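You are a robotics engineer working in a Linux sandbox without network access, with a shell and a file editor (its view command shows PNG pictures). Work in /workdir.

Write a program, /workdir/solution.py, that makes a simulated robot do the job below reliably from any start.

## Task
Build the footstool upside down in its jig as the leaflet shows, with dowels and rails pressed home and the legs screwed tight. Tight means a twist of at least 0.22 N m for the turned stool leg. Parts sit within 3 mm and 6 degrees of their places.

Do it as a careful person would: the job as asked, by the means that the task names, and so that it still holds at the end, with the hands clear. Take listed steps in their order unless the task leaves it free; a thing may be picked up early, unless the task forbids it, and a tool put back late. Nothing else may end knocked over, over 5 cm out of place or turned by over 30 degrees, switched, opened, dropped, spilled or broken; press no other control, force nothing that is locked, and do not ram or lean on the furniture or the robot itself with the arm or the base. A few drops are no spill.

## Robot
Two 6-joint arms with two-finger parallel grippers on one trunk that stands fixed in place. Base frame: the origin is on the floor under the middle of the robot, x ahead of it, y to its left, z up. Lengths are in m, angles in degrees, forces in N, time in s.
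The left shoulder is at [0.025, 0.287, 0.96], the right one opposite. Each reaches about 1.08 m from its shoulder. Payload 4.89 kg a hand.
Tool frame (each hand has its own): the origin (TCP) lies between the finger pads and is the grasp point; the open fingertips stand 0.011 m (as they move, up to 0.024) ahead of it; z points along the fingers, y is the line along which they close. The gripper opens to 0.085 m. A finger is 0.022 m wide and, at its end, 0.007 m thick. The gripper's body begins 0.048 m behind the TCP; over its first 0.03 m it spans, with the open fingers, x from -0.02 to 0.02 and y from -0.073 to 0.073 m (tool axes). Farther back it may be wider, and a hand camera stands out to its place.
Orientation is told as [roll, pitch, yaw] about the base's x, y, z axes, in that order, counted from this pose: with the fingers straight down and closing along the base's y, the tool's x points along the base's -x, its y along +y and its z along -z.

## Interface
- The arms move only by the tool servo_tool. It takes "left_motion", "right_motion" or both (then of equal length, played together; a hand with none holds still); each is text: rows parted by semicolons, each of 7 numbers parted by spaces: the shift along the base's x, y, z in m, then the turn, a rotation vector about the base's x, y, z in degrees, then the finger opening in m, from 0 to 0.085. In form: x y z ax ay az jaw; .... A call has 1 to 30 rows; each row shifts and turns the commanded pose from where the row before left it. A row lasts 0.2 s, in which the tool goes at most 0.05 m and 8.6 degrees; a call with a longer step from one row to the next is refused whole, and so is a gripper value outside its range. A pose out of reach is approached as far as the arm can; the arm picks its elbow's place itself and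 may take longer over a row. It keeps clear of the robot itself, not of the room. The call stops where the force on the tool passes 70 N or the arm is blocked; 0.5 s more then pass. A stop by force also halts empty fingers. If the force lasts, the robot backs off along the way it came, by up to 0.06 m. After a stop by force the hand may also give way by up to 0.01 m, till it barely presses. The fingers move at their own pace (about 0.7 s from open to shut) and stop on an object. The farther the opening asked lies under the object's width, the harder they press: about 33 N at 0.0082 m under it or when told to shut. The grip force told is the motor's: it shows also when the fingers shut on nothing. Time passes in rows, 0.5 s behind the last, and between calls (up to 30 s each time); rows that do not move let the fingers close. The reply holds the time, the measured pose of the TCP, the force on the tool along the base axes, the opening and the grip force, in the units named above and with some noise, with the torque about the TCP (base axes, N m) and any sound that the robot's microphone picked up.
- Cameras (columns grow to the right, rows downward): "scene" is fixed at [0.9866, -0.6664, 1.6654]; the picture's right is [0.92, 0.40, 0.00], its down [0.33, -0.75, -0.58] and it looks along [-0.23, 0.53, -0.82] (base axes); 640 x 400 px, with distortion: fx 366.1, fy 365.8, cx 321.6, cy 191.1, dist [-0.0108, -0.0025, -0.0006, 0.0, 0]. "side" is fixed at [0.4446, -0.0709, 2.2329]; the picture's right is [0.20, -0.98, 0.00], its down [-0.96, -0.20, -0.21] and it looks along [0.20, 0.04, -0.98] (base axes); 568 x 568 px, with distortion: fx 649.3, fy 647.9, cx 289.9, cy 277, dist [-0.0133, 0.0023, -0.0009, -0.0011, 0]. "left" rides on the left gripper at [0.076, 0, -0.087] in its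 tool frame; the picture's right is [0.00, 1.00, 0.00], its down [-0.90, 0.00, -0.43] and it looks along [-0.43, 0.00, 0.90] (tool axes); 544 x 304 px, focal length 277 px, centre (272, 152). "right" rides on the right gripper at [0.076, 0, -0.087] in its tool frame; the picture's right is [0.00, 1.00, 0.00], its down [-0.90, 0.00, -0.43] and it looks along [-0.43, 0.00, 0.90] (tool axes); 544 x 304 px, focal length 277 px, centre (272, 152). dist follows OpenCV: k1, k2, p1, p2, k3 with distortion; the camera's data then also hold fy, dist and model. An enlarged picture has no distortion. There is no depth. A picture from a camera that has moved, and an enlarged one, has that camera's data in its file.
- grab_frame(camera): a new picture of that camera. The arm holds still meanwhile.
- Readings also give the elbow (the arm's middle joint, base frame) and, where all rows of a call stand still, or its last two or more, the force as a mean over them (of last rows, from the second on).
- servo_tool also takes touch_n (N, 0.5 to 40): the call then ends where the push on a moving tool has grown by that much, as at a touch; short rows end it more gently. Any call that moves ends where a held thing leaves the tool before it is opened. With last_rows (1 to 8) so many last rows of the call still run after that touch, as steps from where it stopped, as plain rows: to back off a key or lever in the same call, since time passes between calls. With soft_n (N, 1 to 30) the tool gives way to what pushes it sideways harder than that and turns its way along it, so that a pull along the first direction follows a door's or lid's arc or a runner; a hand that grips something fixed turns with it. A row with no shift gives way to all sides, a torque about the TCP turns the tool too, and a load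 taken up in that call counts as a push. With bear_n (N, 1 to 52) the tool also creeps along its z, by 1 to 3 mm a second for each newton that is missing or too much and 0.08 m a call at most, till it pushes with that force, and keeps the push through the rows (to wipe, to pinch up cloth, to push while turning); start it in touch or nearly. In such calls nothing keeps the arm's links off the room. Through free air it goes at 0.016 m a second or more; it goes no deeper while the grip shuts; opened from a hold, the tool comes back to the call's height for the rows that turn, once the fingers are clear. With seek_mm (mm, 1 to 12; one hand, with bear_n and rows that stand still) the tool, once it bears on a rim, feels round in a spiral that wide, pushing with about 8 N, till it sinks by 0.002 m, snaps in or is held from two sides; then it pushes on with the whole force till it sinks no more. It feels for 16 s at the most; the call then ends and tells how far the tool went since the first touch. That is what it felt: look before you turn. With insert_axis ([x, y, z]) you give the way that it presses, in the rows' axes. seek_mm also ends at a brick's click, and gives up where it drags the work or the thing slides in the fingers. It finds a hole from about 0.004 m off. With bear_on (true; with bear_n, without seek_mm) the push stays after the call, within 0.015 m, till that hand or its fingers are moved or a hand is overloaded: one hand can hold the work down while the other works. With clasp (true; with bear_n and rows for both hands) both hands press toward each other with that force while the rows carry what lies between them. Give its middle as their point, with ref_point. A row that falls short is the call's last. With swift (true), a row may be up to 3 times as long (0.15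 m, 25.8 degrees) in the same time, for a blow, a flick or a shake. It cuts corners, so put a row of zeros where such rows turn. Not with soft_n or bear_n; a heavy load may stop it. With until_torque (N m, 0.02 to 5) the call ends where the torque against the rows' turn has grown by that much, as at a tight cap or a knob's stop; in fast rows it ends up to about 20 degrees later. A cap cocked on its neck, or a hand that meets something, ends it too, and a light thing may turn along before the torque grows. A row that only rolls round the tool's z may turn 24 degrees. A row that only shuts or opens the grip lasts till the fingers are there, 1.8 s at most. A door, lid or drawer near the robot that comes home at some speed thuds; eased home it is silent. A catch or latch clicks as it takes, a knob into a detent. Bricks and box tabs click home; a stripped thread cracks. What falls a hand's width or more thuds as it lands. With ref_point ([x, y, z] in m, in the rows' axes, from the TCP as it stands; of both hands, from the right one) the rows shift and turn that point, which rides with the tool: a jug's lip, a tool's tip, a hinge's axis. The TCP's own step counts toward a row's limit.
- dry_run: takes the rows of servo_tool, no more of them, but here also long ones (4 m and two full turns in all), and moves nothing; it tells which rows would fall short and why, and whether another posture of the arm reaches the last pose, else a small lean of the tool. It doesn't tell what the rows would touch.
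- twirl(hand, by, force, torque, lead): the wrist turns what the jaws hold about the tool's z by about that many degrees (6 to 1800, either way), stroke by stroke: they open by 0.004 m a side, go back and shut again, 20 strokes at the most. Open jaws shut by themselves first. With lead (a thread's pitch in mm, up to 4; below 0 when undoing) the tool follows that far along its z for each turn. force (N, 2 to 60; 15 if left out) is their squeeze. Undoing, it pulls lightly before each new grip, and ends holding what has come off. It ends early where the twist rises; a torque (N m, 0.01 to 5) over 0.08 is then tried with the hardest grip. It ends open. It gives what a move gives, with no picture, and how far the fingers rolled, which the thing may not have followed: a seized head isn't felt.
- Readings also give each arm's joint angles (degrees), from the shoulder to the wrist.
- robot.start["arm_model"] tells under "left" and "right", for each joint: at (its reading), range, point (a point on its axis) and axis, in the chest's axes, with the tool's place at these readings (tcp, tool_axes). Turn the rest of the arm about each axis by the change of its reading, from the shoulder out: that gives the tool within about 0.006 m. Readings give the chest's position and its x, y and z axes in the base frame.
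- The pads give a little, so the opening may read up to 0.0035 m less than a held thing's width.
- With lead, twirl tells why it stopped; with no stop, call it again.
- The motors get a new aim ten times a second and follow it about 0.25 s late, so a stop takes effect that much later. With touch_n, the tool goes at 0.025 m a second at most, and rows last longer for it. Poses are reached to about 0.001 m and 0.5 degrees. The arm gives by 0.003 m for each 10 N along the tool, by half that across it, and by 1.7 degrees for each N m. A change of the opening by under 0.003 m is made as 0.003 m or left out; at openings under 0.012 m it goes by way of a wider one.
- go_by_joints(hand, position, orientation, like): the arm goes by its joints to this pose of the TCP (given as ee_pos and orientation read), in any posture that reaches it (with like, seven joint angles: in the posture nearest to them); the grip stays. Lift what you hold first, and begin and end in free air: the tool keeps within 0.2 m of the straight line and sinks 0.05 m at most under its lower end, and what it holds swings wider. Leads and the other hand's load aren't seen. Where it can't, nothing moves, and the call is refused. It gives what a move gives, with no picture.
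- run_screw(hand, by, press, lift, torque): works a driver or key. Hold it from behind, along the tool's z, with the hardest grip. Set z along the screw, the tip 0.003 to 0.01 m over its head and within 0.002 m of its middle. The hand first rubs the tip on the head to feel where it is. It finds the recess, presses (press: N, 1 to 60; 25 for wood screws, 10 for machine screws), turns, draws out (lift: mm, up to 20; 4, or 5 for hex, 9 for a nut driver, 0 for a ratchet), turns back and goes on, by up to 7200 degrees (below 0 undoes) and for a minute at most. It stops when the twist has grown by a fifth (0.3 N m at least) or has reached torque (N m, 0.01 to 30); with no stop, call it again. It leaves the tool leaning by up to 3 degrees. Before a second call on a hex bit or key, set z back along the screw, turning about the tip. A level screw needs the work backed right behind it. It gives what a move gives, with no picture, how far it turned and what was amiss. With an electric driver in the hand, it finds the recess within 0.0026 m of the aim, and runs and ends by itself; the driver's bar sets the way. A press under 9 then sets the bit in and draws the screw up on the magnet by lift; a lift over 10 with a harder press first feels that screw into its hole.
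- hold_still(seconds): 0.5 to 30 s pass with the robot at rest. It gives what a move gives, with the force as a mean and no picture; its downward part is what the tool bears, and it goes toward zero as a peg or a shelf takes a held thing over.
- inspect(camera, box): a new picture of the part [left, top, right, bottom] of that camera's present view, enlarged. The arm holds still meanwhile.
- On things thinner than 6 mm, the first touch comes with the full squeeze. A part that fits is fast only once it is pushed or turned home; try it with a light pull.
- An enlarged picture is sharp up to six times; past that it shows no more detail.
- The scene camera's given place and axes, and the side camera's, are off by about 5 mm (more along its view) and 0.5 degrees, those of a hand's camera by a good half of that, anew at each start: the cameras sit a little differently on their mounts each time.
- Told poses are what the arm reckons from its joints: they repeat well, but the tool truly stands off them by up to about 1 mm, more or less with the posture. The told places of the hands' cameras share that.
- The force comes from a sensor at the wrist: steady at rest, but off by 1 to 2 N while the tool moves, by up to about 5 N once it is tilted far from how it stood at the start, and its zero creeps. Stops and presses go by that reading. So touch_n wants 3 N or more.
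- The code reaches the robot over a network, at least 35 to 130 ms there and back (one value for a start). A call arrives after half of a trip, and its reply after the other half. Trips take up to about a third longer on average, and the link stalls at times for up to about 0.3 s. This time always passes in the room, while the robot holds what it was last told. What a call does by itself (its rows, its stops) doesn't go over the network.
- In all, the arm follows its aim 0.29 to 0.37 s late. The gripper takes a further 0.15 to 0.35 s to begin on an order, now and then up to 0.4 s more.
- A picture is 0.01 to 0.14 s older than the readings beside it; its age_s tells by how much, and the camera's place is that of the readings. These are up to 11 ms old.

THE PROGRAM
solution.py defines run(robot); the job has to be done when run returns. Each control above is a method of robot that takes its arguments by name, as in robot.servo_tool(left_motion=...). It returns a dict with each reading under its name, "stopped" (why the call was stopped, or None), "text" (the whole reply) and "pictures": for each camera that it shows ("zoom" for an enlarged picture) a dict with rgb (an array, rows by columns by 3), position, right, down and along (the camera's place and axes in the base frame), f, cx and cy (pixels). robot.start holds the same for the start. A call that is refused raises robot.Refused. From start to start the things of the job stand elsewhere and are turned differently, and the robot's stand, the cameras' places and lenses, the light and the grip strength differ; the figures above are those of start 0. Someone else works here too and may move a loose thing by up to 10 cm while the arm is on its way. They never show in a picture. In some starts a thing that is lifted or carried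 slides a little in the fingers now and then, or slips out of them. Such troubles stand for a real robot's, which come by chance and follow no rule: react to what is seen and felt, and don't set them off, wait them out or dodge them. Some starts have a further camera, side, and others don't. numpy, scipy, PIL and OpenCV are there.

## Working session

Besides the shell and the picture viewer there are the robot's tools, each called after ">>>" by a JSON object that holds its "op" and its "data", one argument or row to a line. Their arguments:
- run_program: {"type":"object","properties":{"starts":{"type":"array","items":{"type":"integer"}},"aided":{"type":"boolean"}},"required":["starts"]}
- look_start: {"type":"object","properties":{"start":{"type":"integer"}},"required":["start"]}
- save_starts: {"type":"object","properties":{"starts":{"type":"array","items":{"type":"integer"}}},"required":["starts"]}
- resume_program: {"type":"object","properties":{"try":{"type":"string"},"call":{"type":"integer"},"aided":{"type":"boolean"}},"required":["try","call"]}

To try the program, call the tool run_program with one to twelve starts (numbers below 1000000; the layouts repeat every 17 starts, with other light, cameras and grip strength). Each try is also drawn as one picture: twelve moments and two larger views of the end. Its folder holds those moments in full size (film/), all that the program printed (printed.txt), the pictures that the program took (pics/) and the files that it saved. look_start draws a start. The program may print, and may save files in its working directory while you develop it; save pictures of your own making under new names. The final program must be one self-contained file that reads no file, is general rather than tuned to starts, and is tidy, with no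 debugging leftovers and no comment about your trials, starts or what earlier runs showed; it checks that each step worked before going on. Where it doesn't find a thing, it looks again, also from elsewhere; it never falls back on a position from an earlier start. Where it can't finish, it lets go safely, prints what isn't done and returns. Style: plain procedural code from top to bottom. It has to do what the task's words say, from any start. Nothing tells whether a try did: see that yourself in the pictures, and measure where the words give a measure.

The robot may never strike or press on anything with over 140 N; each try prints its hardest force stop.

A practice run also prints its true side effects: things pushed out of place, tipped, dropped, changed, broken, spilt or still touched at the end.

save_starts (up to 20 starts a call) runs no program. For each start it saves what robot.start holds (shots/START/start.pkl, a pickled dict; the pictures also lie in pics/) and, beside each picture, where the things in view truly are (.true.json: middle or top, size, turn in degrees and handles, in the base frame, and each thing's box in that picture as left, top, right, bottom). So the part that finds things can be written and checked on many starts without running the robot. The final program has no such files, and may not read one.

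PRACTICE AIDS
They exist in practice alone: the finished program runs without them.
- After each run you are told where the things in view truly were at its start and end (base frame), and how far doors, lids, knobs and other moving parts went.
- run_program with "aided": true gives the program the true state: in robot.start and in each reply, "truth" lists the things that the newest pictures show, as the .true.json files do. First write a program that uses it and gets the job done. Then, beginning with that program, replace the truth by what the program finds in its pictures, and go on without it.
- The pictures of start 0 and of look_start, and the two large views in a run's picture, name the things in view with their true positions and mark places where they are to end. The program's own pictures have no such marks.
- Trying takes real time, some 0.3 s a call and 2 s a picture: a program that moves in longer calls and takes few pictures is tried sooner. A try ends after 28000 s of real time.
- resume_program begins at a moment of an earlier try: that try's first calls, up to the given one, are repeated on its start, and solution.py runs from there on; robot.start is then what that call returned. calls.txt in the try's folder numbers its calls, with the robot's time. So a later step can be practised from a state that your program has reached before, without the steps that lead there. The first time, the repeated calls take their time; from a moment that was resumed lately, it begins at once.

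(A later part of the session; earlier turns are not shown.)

```bash
cd /workdir; ls -la . src dev runs v 2>/dev/null | head -120
```

```text
.:
total 44
drwxr-xr-x  9 agent agent 4096 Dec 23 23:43 .
drwxr-xr-x 22 root  root  4096 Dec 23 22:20 ..
drwxr-xr-x  2 agent agent 4096 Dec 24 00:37 dev
drwxr-xr-x  2 agent agent 4096 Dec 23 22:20 pics
drwxr-xr-x 11 agent agent 4096 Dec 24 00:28 runs
drwxr-xr-x 19 agent agent 4096 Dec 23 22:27 shots
-rw-r--r--  1 agent agent 3699 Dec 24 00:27 solution.py
drwxr-xr-x  2 agent agent 4096 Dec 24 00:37 src
drwxr-xr-x  3 agent agent 4096 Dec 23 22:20 start0
drwxr-xr-x  2 agent agent 4096 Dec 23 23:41 v

dev:
total 36
drwxr-xr-x 2 agent agent 4096 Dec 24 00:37 .
drwxr-xr-x 9 agent agent 4096 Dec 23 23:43 ..
-rw-r--r-- 1 agent agent 2375 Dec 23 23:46 base.py
-rw-r--r-- 1 agent agent  396 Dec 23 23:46 cal3.pkl
-rw-r--r-- 1 agent agent 2807 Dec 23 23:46 m1.py
-rw-r--r-- 1 agent agent 1772 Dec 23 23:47 m2.py
-rw-r--r-- 1 agent agent 3862 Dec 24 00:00 m3.py
-rw-r--r-- 1 agent agent  788 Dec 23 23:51 sheet.py
-rw-r--r-- 1 agent agent  679 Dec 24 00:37 t1.py

runs:
total 44
drwxr-xr-x 11 agent agent 4096 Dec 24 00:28 .
drwxr-xr-x  9 agent agent 4096 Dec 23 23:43 ..
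drwxr-xr-x  4 agent agent 4096 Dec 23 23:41 002_start0
drwxr-xr-x  4 agent agent 4096 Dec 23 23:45 003_start0
drwxr-xr-x  4 agent agent 4096 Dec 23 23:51 004_start0
drwxr-xr-x  4 agent agent 4096 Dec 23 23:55 005_start0
drwxr-xr-x  4 agent agent 4096 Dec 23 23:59 006_start0
drwxr-xr-x  4 agent agent 4096 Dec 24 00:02 007_start0
drwxr-xr-x  4 agent agent 4096 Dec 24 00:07 008_start17
drwxr-xr-x  4 agent agent 4096 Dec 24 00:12 009_start17
drwxr-xr-x  4 agent agent 4096 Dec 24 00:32 010_start17

src:
total 36
drwxr-xr-x 2 agent agent  4096 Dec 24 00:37 .
drwxr-xr-x 9 agent agent  4096 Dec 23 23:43 ..
-rw-r--r-- 1 agent agent  9003 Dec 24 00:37 10_geometry.py
-rw-r--r-- 1 agent agent 13956 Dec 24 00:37 20_robot.py

v:
total 15944
drwxr-xr-x 2 agent agent    4096 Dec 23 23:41 .
drwxr-xr-x 9 agent agent    4096 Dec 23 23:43 ..
-rw-r--r-- 1 agent agent 1220351 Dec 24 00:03 a.png
-rw-r--r-- 1 agent agent  331808 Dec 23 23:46 b.png
-rw-r--r-- 1 agent agent 3341867 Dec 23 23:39 scene_a.png
-rw-r--r-- 1 agent agent 3058936 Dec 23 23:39 scene_b.png
-rw-r--r-- 1 agent agent 4405033 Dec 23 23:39 side_a.png
-rw-r--r-- 1 agent agent 3948593 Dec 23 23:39 side_b.png
```

```bash
cd /workdir; cat src/10_geometry.py
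```

```text
"""Builds the footstool upside down in its jig: dowels, rails, corner blocks, legs.

The hand cameras are calibrated on the seat and find every part by fitting its outline in many
pictures. Grips and paths are checked against that model of the bench. While one hand sets a part,
the other one's camera watches from the side. Lengths are in metres, angles in degrees, and poses
are 4 x 4 matrices in the base frame.
"""
from types import SimpleNamespace

import cv2
import numpy as np
from scipy.spatial.transform import Rotation

HANDS = ("left", "right")
OTHER = {"left": "right", "right": "left"}
UP = np.array([0.0, 0.0, 1.0])
OPEN = 0.085
BENCH_HEIGHT = 0.74

# The kit, in the seat's frame: origin in the middle of its upturned face, y along its length.
SEAT_THICKNESS = 0.018
HOLES = [(a * x, b * y) for x, y in ((0.10, 0.07), (0.04, 0.13)) for a in (1, -1) for b in (1, -1)]
STUDS = [(a * 0.07, b * 0.10) for a in (1, -1) for b in (1, -1)]
STUD_HEIGHT = 0.043
DOWEL_HEIGHT = 0.0175
RAIL_HEIGHT = 0.034
BLOCK_HEIGHT = 0.031
LEG_LENGTH = 0.150
THREAD_PITCH = 0.00125
TIGHT = 0.22

job = SimpleNamespace()


class Trouble(Exception):
    """A step did not work; the hands are cleared and the bench is looked at again."""


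# ---------------------------------------------------------------- geometry

def pose(position=(0, 0, 0), turn=(0, 0, 0)):
    """The pose with this position and this rotation vector."""
    result = np.eye(4)
    result[:3, :3] = Rotation.from_rotvec(turn, degrees=True).as_matrix()
    result[:3, 3] = position
    return result


def inverse(frame):
    return np.linalg.inv(frame)


def apply(frame, points):
    """Points carried by one pose, or by each of a stack of poses."""
    return np.asarray(points) @ np.swapaxes(frame[..., :3, :3], -1, -2) + (
        frame[..., None, :3, 3] if frame.ndim > 2 else frame[:3, 3])


def shifted(frame, by):
    result = frame.copy()
    result[..., :3, 3] += by
    return result


def turned(frame, turn, about):
    return pose(about, turn) @ pose(-np.asarray(about)) @ frame


def turn_between(start, end):
    return Rotation.from_matrix(end[:3, :3] @ start[:3, :3].T).as_rotvec(degrees=True)


def length(vectors):
    return np.linalg.norm(vectors, axis=-1)


def unit(vectors):
    return vectors / np.maximum(length(vectors), 1e-12)[..., None]


def dot(a, b):
    return np.sum(a * b, axis=-1)


def circle(count):
    """Unit vectors spread evenly round the z axis."""
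    angles = np.arange(count) * 2 * np.pi / count
    return np.stack([np.cos(angles), np.sin(angles), 0 * angles], axis=1)


def grid(*axes):
    return np.stack(np.meshgrid(*axes, indexing="ij"), axis=-1).reshape(-1, len(axes))


# ---------------------------------------------------------------- shapes

# A shape's solid is bounded by planes with these normals. Its edges are rows of a point, the
# edge's direction and the normals of the two faces that meet there.
FACETS = np.vstack([circle(16), unit(circle(16) + UP), unit(circle(16) - UP), UP, -UP])


def line_edges(start, end, face, other_face, spacing):
    count = max(3, int(length(end - start) / spacing))
    return [[start + (end - start) * (k + 0.5) / count, unit(end - start), face, other_face]
            for k in range(count)]


def ring_edges(middle, radius, face, other_face, count=20):
    """A level ring; the faces' normals are given as (outward, upward)."""
    return [[middle + radius * out, np.cross(UP, out), unit(face[0] * out + face[1] * UP),
             unit(other_face[0] * out + other_face[1] * UP)] for out in circle(count)]


def bore_edges(middle, radius, chamfer, side=1):
    """The two rims of a chamfered hole in a face that looks up (side 1) or down (side -1)."""
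    middle = np.array(middle, dtype=float)
    return (ring_edges(middle, radius + chamfer, (0, side), (0, side), 12)
            + ring_edges(middle - side * chamfer * UP, radius, (-1, side), (-1, side)))


def make_shape(corners, edges, profile=()):
    corners = np.array(corners)
    return SimpleNamespace(corners=corners, radius=length(corners).max(), edges=np.array(edges),
                           bounds=(corners @ FACETS.T).max(axis=0), profile=np.array(profile))


def prism(outline, low, high, spacing=0.006, marks=()):
    """An upright prism over a counter-clockwise outline, with further edges on its faces."""
    ring = np.array([[x, y, 0.0] for x, y in outline])
    following = np.roll(ring, -1, axis=0)
    sides = unit(np.cross(following - ring, UP))
    edges = list(marks)
    for a, b, side, before in zip(ring, following, sides, np.roll(sides, 1, axis=0)):
        edges += line_edges(a + high * UP, b + high * UP, UP, side, spacing)
        edges += line_edges(a + low * UP, b + low * UP, -UP, side, spacing)
        if side @ before < 0.8:
            edges += line_edges(a + low * UP, a + high * UP, side, before, 0.005)
    return make_shape(np.vstack([ring + low * UP, ring + high * UP]), edges)


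def box(x, y, z, spacing=0.006, marks=()):
    outline = [(x / 2, y / 2), (-x / 2, y / 2), (-x / 2, -y / 2), (x / 2, -y / 2)]
    return prism(outline, -z / 2, z / 2, spacing, marks)


def lathe(outline, spacing, marks=()):
    """A turned shape from (height, radius) pairs; its profile holds these and their normals."""
    heights, radii = np.array(outline).T
    along = np.arange(heights[0] + spacing / 2, heights[-1], spacing)
    slope = (np.interp(along + 0.0003, heights, radii) - np.interp(along - 0.0003, heights, radii)) / 0.0006
    normals = unit(np.stack([np.ones_like(slope), -slope], axis=1))
    edges = (ring_edges(heights[0] * UP, radii[0], (0, -1), normals[0])
             + ring_edges(heights[-1] * UP, radii[-1], (0, 1), normals[-1]) + list(marks))
    corners = np.vstack([radius * circle(16) + height * UP for height, radius in outline])
    return make_shape(corners, edges, np.column_stack([along, np.interp(along, heights, radii), normals]))


def rail(size, holes):
    marks = [edge for x in (-holes, holes) for edge in bore_edges((x, 0, -RAIL_HEIGHT / 2), 0.0052, 0.001, -1)]
    return box(size, 0.02, RAIL_HEIGHT, 0.008, marks)


def seat():
    outline = [np.sign(circle(4)[k] + circle(4)[(k + 1) % 4])[:2] * (0.108, 0.138) + 0.012 * out[:2]
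               for k in range(4) for out in np.roll(circle(16), -4 * k, axis=0)[:5]]
    marks = [edge for x, y in HOLES for edge in bore_edges((x, y, 0), 0.0051, 0.0012)]
    return prism(outline, -SEAT_THICKNESS, 0, 0.008, marks)


SHAPES = {
    "seat": seat(),
    "stud": lathe([(-STUD_HEIGHT / 2, 0.004), (STUD_HEIGHT / 2, 0.004)], 0.003),
    "stop": box(0.018, 0.044, 0.012),
    "dowel holder": box(0.076, 0.150, 0.025, 0.008, [
        edge for x, y in grid((-0.0185, 0.0185), np.arange(-1.5, 2) * 0.037)
        for edge in ring_edges(np.array([x, y, 0.0125]), 0.0055, (0, 1), (0, 1), 8)]),
    "leg holder": box(0.274, 0.060, 0.014, 0.008),
    "peg": lathe([(-0.005, 0.0033), (0.005, 0.0033)], 0.003),
    "leaflet": box(0.297, 0.420, 0.004, 0.012),
    "dowel": lathe([(-0.015, 0.004), (-0.0135, 0.005), (0.0135, 0.005), (0.015, 0.004)], 0.0015),
    "long rail": rail(0.280, 0.07),
    "short rail": rail(0.179, 0.04),
    "block": prism([(-0.042, -0.0135), (0.042, -0.0135), (0.007, 0.0215), (-0.007, 0.0215)],
                   -BLOCK_HEIGHT / 2, BLOCK_HEIGHT / 2, 0.004,
                   [edge for side in (1, -1)
                    for edge in bore_edges((0, 0, side * BLOCK_HEIGHT / 2), 0.0048, 0.001, side)]),
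    "leg": lathe([(height / 1000 - LEG_LENGTH / 2, radius / 1000) for height, radius in (
        (0, 15.5), (3, 16.8), (8, 17.2), (17, 17.2), (21, 16.2), (26, 14.0), (31, 15.1), (38, 16.9),
        (46, 17.3), (55, 17.4), (118, 14.0), (128, 13.3), (136, 14.5), (143, 14.7), (150, 12.5))], 0.003),
}
PARTS = {"dowel": 8, "long rail": 2, "short rail": 2, "block": 4, "leg": 4}


def new_thing(kind, frame):
    return SimpleNamespace(kind=kind, shape=SHAPES[kind], pose=frame, fixed=kind not in PARTS, score=1.0)


def distance(thing, points):
    """How far points lie outside a thing; negative inside it."""
    return (apply(inverse(thing.pose), points) @ FACETS.T - thing.shape.bounds).max(axis=-1)


def hidden(points, eye, things):
    """Which points cannot be seen from the eye because one of the things is in the way."""
    result = np.zeros(len(points), dtype=bool)
    rays = points - eye
    for thing in things:
        to_middle = thing.pose[:3, 3] - eye
        share = np.clip(rays @ to_middle / dot(rays, rays), 0, 1)
        near = np.flatnonzero(length(share[:, None] * rays - to_middle) < thing.shape.radius)
        if len(near):
            room = thing.shape.bounds - 0.0003 - FACETS @ apply(inverse(thing.pose), eye)
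            speed = rays[near] @ thing.pose[:3, :3] @ FACETS.T + 1e-12
            enter = np.where(speed < 0, room / speed, 0).max(axis=1)
            leave = np.where(speed > 0, room / speed, 1 - 0.001 / length(rays[near])[:, None]).min(axis=1)
            result[near] |= enter < leave
    return result
```

```bash
cd /workdir; cat src/20_robot.py; cat dev/base.py; cat dev/sheet.py
```

```text
# ---------------------------------------------------------------- the robot's body

BASE = {"left": np.array([0.06, 0.42, 0.96]), "right": np.array([0.06, -0.42, 0.96])}
MIRROR = {"left": -1, "right": 1}
UPPER_ARM, FOREARM, WRIST_OFFSET, WRIST, TOOL = 0.425, 0.392, 0.134, 0.100, 0.242
JOINT_RANGE = np.radians([[-100, -85, 9, 15, 25, -171], [100, 108, 158, 255, 155, 171]])
CAMERA = pose((0.0764, 0, -0.0866), (0, -25.5, 0)) @ pose(turn=(0, 0, 90))
FINGERS_DOWN = pose(turn=(0, 180, 0))


def arm_layout(hand, joints):
    """The tool's poses, and points along the arm's links, for rows of joint angles in radians."""
    swing, shoulder, elbow, pitch, tilt, roll = np.asarray(joints).T[..., None]
    side = MIRROR[hand]
    ahead = np.cos(swing) * (1, 0, 0) + np.sin(swing) * (0, side, 0)
    inward = side * np.cross(UP, ahead)
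    lean = shoulder + elbow - pitch
    wrist_axis = np.cos(lean) * ahead - np.sin(lean) * UP
    z = np.cos(tilt) * inward - np.sin(tilt) * (np.cos(lean) * UP + np.sin(lean) * ahead)
    x = -np.cos(roll) * wrist_axis - side * np.sin(roll) * np.cross(z, wrist_axis)
    at_elbow = BASE[hand] + UPPER_ARM * (np.sin(shoulder) * ahead + np.cos(shoulder) * UP)
    at_wrist = at_elbow + FOREARM * (np.sin(shoulder + elbow) * ahead + np.cos(shoulder + elbow) * UP)
    at_hand = at_wrist + WRIST_OFFSET * inward + WRIST * wrist_axis
    tools = np.zeros(x.shape[:-1] + (4, 4))
    tools[..., :3, :] = np.stack([x, np.cross(z, x), z, at_hand + TOOL * z], axis=-1)
    tools[..., 3, 3] = 1
    links = [(BASE[hand] + 0.138 * inward, at_elbow + 0.138 * inward, 0.065, 7),
             (at_elbow, at_wrist, 0.052, 9),
             (at_wrist - 0.03 * inward, at_wrist + 0.06 * inward, 0.05, 3),
             (at_hand - 0.13 * wrist_axis, at_hand - 0.05 * wrist_axis, 0.048, 3),
             (at_hand - 0.03 * z, at_hand + 0.06 * z, 0.047, 3)]
    centres = np.stack([a + (b - a) * k for a, b, _, count in links for k in np.linspace(0, 1, count)], axis=-2)
    return tools, centres, np.concatenate([[radius] * count for _, _, radius, count in links])


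def solve_arm(hand, tools):
    """Joint angles for a stack of tool poses, with the elbow up, and which of them can be reached."""
    side, z = MIRROR[hand], tools[..., :3, 2]
    at_hand = tools[..., :3, 3] - TOOL * z - BASE[hand]
    swing = (np.arctan2(side * at_hand[..., 1], at_hand[..., 0])
             - np.arcsin(np.minimum(WRIST_OFFSET / length(at_hand[..., :2]), 1)))
    ahead = np.stack([np.cos(swing), side * np.sin(swing), 0 * swing], axis=-1)
    tilt = np.arccos(np.clip(side * dot(z, np.cross(UP, ahead)), -1, 1))
    lean = np.arctan2(-dot(z, ahead), -z[..., 2])
    out, high = dot(at_hand, ahead) - WRIST * np.cos(lean), at_hand[..., 2] + WRIST * np.sin(lean)
    elbow = np.arccos(np.clip((out ** 2 + high ** 2 - UPPER_ARM ** 2 - FOREARM ** 2)
                              / (2 * UPPER_ARM * FOREARM), -1, 1))
    shoulder = np.arctan2(out, high) - np.arctan2(FOREARM * np.sin(elbow), UPPER_ARM + FOREARM * np.cos(elbow))
    wrist_axis = np.cos(lean)[..., None] * ahead - np.sin(lean)[..., None] * UP
    x = tools[..., :3, 0]
    roll = np.arctan2(-side * dot(x, np.cross(z, wrist_axis)), -dot(x, wrist_axis))
    joints = np.stack([swing, shoulder, elbow, shoulder + elbow - lean, tilt, roll], axis=-1)
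    return joints, np.all((joints > JOINT_RANGE[0]) & (joints < JOINT_RANGE[1]), axis=-1)


def fingertip(opening):
    """How far the fingertips stand ahead of the TCP."""
    return np.sqrt(0.057 ** 2 - (opening / 2 - 0.0054) ** 2) - 0.0327


def packed(low, high, radius):
    """Balls (x, y, z, radius) that fill a box, and its corners as points."""
    axes = [np.linspace(a + radius, b - radius, int(np.ceil(max(b - a - 2 * radius, 0) / (1.5 * radius) - 0.01)) + 1)
            for a, b in zip(low, high)]
    return np.vstack([grid(*axes, [radius]), grid(*zip(low, high), [0])])


def gripper_balls(opening, pads=True):
    """The gripper as balls in its tool frame."""
    y, tip = opening / 2, fingertip(opening)
    elbow = np.array([0, 0.056 + 0.1 * opening, -0.064 - 0.27 * opening, 0.009])
    knuckle = np.array([0, y + 0.024, tip - 0.048, 0.009])
    finger = [packed((-0.018, y + 0.002, tip - 0.056), (0.018, y + 0.018, tip - 0.039), 0.008),
              np.linspace(knuckle, elbow, 5),
              grid((-0.011, 0.011), [(y + 0.02) / 2], [(tip - 0.135) / 2], [0.009])]
    if pads:
        finger += [packed((-0.011, y, tip - 0.0375), (0.011, y + 0.007, tip), 0.0035),
                   packed((-0.0105, y + 0.003, tip - 0.04), (0.0105, y + 0.013, tip - 0.007), 0.005)]
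    finger = np.vstack(finger)
    return np.vstack([finger, finger * (1, -1, 1, 1),
                      [(0, 0, -0.066, 0.02), (0, 0.02, -0.072, 0.022), (0, -0.02, -0.072, 0.022)],
                      grid([0], (-0.025, 0.025), [-0.09], [0.021]), grid([0], [0], (-0.125, -0.15), [0.042]),
                      packed((-0.054, -0.018, -0.124), (-0.03, 0.018, -0.082), 0.012),
                      [(0.082, 0, -0.1, 0.021), (0.055, 0, -0.115, 0.01)]])


def robot_balls(hand):
    """One arm with its gripper, where it is now, as balls in the base frame."""
    _, centres, radii = arm_layout(hand, joints_now(hand))
    balls = gripper_balls(job.reading[hand + "_grip_width"])
    return np.vstack([centres, apply(tool_now(hand), balls[:, :3])]), np.concatenate([radii, balls[:, 3]])


def clearance(centres, radii, things, limit=0.05):
    """For each row of balls, the least gap between them and the things, up to the limit."""
    flat, sizes = centres.reshape(-1, 3), np.broadcast_to(radii, centres.shape[:-1]).ravel()
    gaps = np.full(len(flat), limit)
    for thing in things:
        corners = apply(thing.pose, thing.shape.corners)
        near = np.flatnonzero(flat[:, 2] - sizes < corners[:, 2].max() + limit)
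        outside = np.maximum(corners.min(axis=0) - flat[near], flat[near] - corners.max(axis=0)).max(axis=1)
        near = near[outside - sizes[near] < limit]
        gaps[near] = np.minimum(gaps[near], distance(thing, flat[near]) - sizes[near])
    return gaps.reshape(centres.shape[:-1]).min(axis=-1)


def bench_clearance(centres, radii):
    """For each row of balls, the least gap between them and the bench top."""
    ahead_of_bench = job.bench_front - centres[..., 0]
    return (np.maximum(centres[..., 2] - job.bench_z, ahead_of_bench) - radii).min(axis=-1)


def arm_clearance(hand, joints, opening, things, load=None, other_arm=True):
    """For rows of joint angles, how clear the arm, its gripper and a load (balls) are of everything."""
    tools, links, link_radii = arm_layout(hand, joints)
    balls = gripper_balls(opening) if load is None else np.vstack([gripper_balls(opening), load])
    centres = np.concatenate([links, apply(tools, balls[:, :3])], axis=1)
    radii = np.concatenate([link_radii + 0.008, balls[:, 3]])
    gaps = np.minimum(clearance(centres, radii, things), bench_clearance(centres, radii))
    big = radii > 0.0085
    big[len(radii) - (0 if load is None else len(load))::4] = True
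    in_hand = big & (np.arange(len(radii)) >= len(link_radii))
    own = length(centres[:, in_hand, None] - links[:, None, :17]) - radii[in_hand, None] - link_radii[:17]
    gaps = np.minimum(gaps, own.min(axis=(1, 2)))
    if other_arm:
        theirs, sizes = robot_balls(OTHER[hand])
        theirs, sizes = theirs[sizes > 0.0075], sizes[sizes > 0.0075]
        apart = length(centres[:, big, None] - theirs) - radii[big, None] - sizes
        gaps = np.minimum(gaps, apart.min(axis=(1, 2)) - 0.03)
    return gaps


# ---------------------------------------------------------------- moving

def tool_now(hand):
    frame = pose(job.reading[hand + "_ee_pos"])
    frame[:3, :3] = Rotation.from_euler("xyz", job.reading[hand + "_orientation"], degrees=True).as_matrix()
    return frame @ FINGERS_DOWN


def joints_now(hand):
    return solve_arm(hand, tool_now(hand))[0]


def force_now(hand):
    return np.array(job.reading[hand + "_force"])


def send(hand, steps, **options):
    """Plays rows of shift and turn, and tells why they were stopped, if they were."""
    for first in range(0, len(steps), 30):
        rows = "; ".join(" ".join(f"{value:.6f}" for value in (*step, job.opening[hand]))
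                         for step in steps[first:first + 30])
        job.reading = job.robot.servo_tool(**{hand + "_motion": rows}, **options)
        job.heard += [line for line in job.reading["text"].splitlines() if line.startswith("heard")]
        stopped = job.reading["stopped"]
        if stopped and "left the tool" in stopped:
            raise Trouble("the part slipped out of the fingers")
        if stopped:
            return stopped
    return None


def still(rows):
    return [np.zeros(6)] * rows


def steps_through(tools, stride=0.035, swing=7.5):
    """Rows that lead straight from each pose to the next."""
    steps = []
    for start, end in zip(tools, tools[1:]):
        step = np.concatenate([end[:3, 3] - start[:3, 3], turn_between(start, end)])
        count = int(max(length(step[:3]) / stride, length(step[3:]) / swing)) + 1
        steps += [step / count] * count
    return steps


def move(hand, tool, stride=0.02, **options):
    """Moves the tool straight to a pose."""
    return send(hand, steps_through([tool_now(hand), tool], stride) + still(1), **options)


def set_opening(hand, opening):
    job.opening[hand] = opening
    send(hand, still(3))


def between(hand, start, end, stride):
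    """Joint angles evenly along a joint-space line, with the tool about a stride apart."""
    tools = arm_layout(hand, np.linspace(start, end, 9))[0]
    travel = length(np.diff(tools[:, :3, 3], axis=0)).max() / stride
    swing = max(length(turn_between(a, b)) for a, b in zip(tools, tools[1:])) / (stride * 220)
    return np.linspace(start, end, int(8 * max(travel, swing)) + 2)


def raised(hand, joints, rise):
    """Joint angles with the tool higher, and drawn in as far as the arm's reach needs."""
    tool = arm_layout(hand, joints)[0]
    inward = unit((BASE[hand] - tool[:3, 3]) * (1, 1, 0))
    options, reached = solve_arm(hand, np.array([shifted(tool, rise * UP + k * inward)
                                                 for k in np.arange(0, 0.2, 0.01)]))
    return options[reached.argmax()] if reached.any() else joints


def find_path(hand, start, goal, things, load=None):
    """The corners of a clear path in joint space, or None. A load stays low and over the bench."""
    opening = max(job.opening[hand], job.reading[hand + "_grip_width"])
    ends = arm_layout(hand, [start, goal])[0][:, :3, 3]
    end_gaps = arm_clearance(hand, [start, goal], opening, things, load)
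    rises = (0, 0.03, 0.06, 0.1, 0.15, 0.21, 0.28)
    lifted = {(k, rise): raised(hand, end, rise) if rise else end
              for k, end in enumerate((start, goal)) for rise in rises}
    routes = [[start, lifted[0, a], lifted[1, b], goal] for a, b in sorted(grid(rises, rises).tolist(), key=sum)]
    chance = np.random.default_rng(len(things))
    for _ in range(150):
        first, last = lifted[0, chance.choice(rises[:5])], lifted[1, chance.choice(rises[:5])]
        detour = np.clip((first + last) / 2 + chance.normal(0, (0.15, 0.15, 0.3, 0.3, 0.2, 0.6)), *JOINT_RANGE)
        routes.append([start, first, detour, last, goal])
    routes = [[corner for k, corner in enumerate(route) if k == 0 or np.any(corner != route[k - 1])]
              for route in routes]
    verdicts = {}

    def leg_is_clear(a, b, margin):
        key = a.tobytes(), b.tobytes()
        if key not in verdicts:
            joints = between(hand, a, b, 0.012)
            tools = arm_layout(hand, joints)[0]
            allowed = (end_gaps - 0.002 + 0.1 * length(tools[:, None, :3, 3] - ends)).min(axis=1)
            verdicts[key] = arm_clearance(hand, joints, opening, things, load), allowed, tools
        gaps, allowed, tools = verdicts[key]
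        over_bench = load is None or apply(tools, load[:, :3].mean(axis=0)[None])[..., 0].min() > min(
            job.bench_front + 0.06, ends[:, 0].min() - 0.03)
        return over_bench and np.all(gaps >= np.minimum(allowed, margin))

    for margin in (0.025, 0.01):
        for route in routes:
            if all(leg_is_clear(a, b, margin) for a, b in zip(route, route[1:])):
                return route
    return None


def travel(hand, tool, load=None):
    """Takes the tool to a pose by a clear path."""
    goal, reached = solve_arm(hand, tool)
    route = find_path(hand, joints_now(hand), goal, job.things, load) if reached else None
    if route is None:
        raise Trouble(f"the {hand} arm has no clear way")
    steps = []
    for a, b in zip(route, route[1:]):
        steps += steps_through(arm_layout(hand, between(hand, a, b, 0.03))[0]) + still(1)
    stopped = send(hand, steps)
    if stopped or length(tool_now(hand)[:3, 3] - tool[:3, 3]) > 0.01:
        raise Trouble(f"the {hand} arm did not get through: {stopped}")


def aim_camera(hand, eyes, target, line=0.3):
    """Takes the camera to the first of the places that it can reach, looking at the target."""
    here = joints_now(hand)
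    for eye in eyes:
        along = unit(np.asarray(target) - eye)
        right = unit(np.cross((1, 0, 0.01), along))
        camera = pose(eye)
        camera[:3, :3] = np.column_stack([right, np.cross(along, right), along])
        rolls = np.arange(-180, 180, 15)
        tools = np.array([camera @ pose(turn=(0, 0, roll)) @ pose(turn=(-6, 0, 0)) @ inverse(CAMERA)
                          for roll in rolls])
        joints, reached = solve_arm(hand, tools)
        cost = length(joints - here) * 0.3 + line * np.abs(np.sin(np.radians(rolls))) + np.abs(joints[:, 4] - np.pi / 2)
        reached &= arm_clearance(hand, joints, job.opening[hand], job.things) > 0.02
        if reached.any():
            travel(hand, tools[np.where(reached, cost, np.inf).argmin()])
            return True
    return False


import numpy as np, pickle
from scipy.spatial.transform import Rotation as Rot
DOWN=np.diag([-1.,1,-1])
def rv(v): return Rot.from_rotvec(np.radians(v)).as_matrix()
def ori(roll,pitch,yaw): return Rot.from_euler('xyz',[roll,pitch,yaw],degrees=True).as_matrix()@DOWN
class B:
    def __init__(s,robot):
        s.robot=robot; s.r=robot.start; s.jaw={'left':0.085,'right':0.085}; s.log=[]
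    def pose(s,h): return np.array(s.r[h+'_ee_pos']), ori(*s.r[h+'_orientation'])
    def rows(s,h,rows,**kw):
        t='; '.join(' '.join('%.5f'%v for v in r) for r in rows)
        s.r=s.robot.servo_tool(**{h+'_motion':t},**kw)
        if s.r['stopped']: print('STOP',s.r['stopped'])
        return s.r
    def go(s,h,p=None,R=None,jaw=None,step=0.04,ang=8,hold=0,**kw):
        p0,R0=s.pose(h)
        p=p0 if p is None else np.array(p,float); R=R0 if R is None else R
        if jaw is not None: s.jaw[h]=jaw
        w=Rot.from_matrix(R@R0.T).as_rotvec(degrees=True); d=p-p0
        n=int(max(1,np.ceil(np.linalg.norm(d)/step),np.ceil(np.linalg.norm(w)/ang)))
        rows=[[*(d/n),*(w/n),s.jaw[h]]]*n+[[0]*6+[s.jaw[h]]]*hold
        for i in range(0,len(rows),30):
            s.rows(h,rows[i:i+30],**kw)
            if s.r['stopped']: break
        return s.r
    def show(s,h,tag=''):
        r=s.r; print(tag,r['t'],r[h+'_ee_pos'],r[h+'_orientation'],'F',r[h+'_force'],'T',r[h+'_wrist_torque'],'w',r[h+'_grip_width'],r[h+'_grasp_force'], '|'.join(l for l in r['text'].split('\n') if not l.startswith(('left','right','chest','t:'))))
    def pic(s,cam,box=None,tag=''):
        r=s.robot.grab_frame(camera=cam) if box is None else s.robot.inspect(camera=cam,box=[float(b) for b in box])
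        p=r['pictures'][cam if box is None else 'zoom']; p['cam']=cam; p['tag']=tag
        p['reading']={k:v for k,v in s.r.items() if k not in('pictures','text')}
        s.log.append(p); return p
    def save(s): pickle.dump(s.log,open('log.pkl','wb'))
def project(p,X):
    d=np.asarray(X,float)-p['position']; z=d@p['along']
    return np.stack([p['cx']-0.5+p['f']*(d@p['right'])/z,p['cy']-0.5+p.get('fy',p['f'])*(d@p['down'])/z],-1)
def ray(p,uv):
    uv=np.asarray(uv,float)+0.5
    return p['along']+((uv[...,:1]-p['cx'])/p['f'])*p['right']+((uv[...,1:]-p['cy'])/p.get('fy',p['f']))*p['down']
def onplane(p,uv,z):
    d=ray(p,uv); return p['position']+d*(z-p['position'][2])/d[...,2:]
import sys,pickle,cv2,numpy as np,glob
def sheet(ims,out,n=3,sc=1.0):
    h=max(i.shape[0] for i in ims); w=max(i.shape[1] for i in ims)
    ims=[cv2.copyMakeBorder(i,0,h-i.shape[0],0,w-i.shape[1],cv2.BORDER_CONSTANT) for i in ims]
    while len(ims)%n: ims.append(ims[0]*0)
    im=np.vstack([np.hstack(ims[i:i+n]) for i in range(0,len(ims),n)])
    cv2.imwrite(out,cv2.resize(im,None,fx=sc,fy=sc,interpolation=cv2.INTER_AREA))
if __name__=='__main__':
    run=glob.glob(f'/workdir/runs/{int(sys.argv[1]):03d}_*')[0]
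    L=pickle.load(open(run+'/log.pkl','rb'))
    sel=eval(sys.argv[2]) if len(sys.argv)>2 else range(len(L))
    sheet([L[i]['rgb'][:,:,::-1].copy() for i in sel],'/workdir/v/a.png',int(sys.argv[3]) if len(sys.argv)>3 else 3,float(sys.argv[4]) if len(sys.argv)>4 else 1)
```

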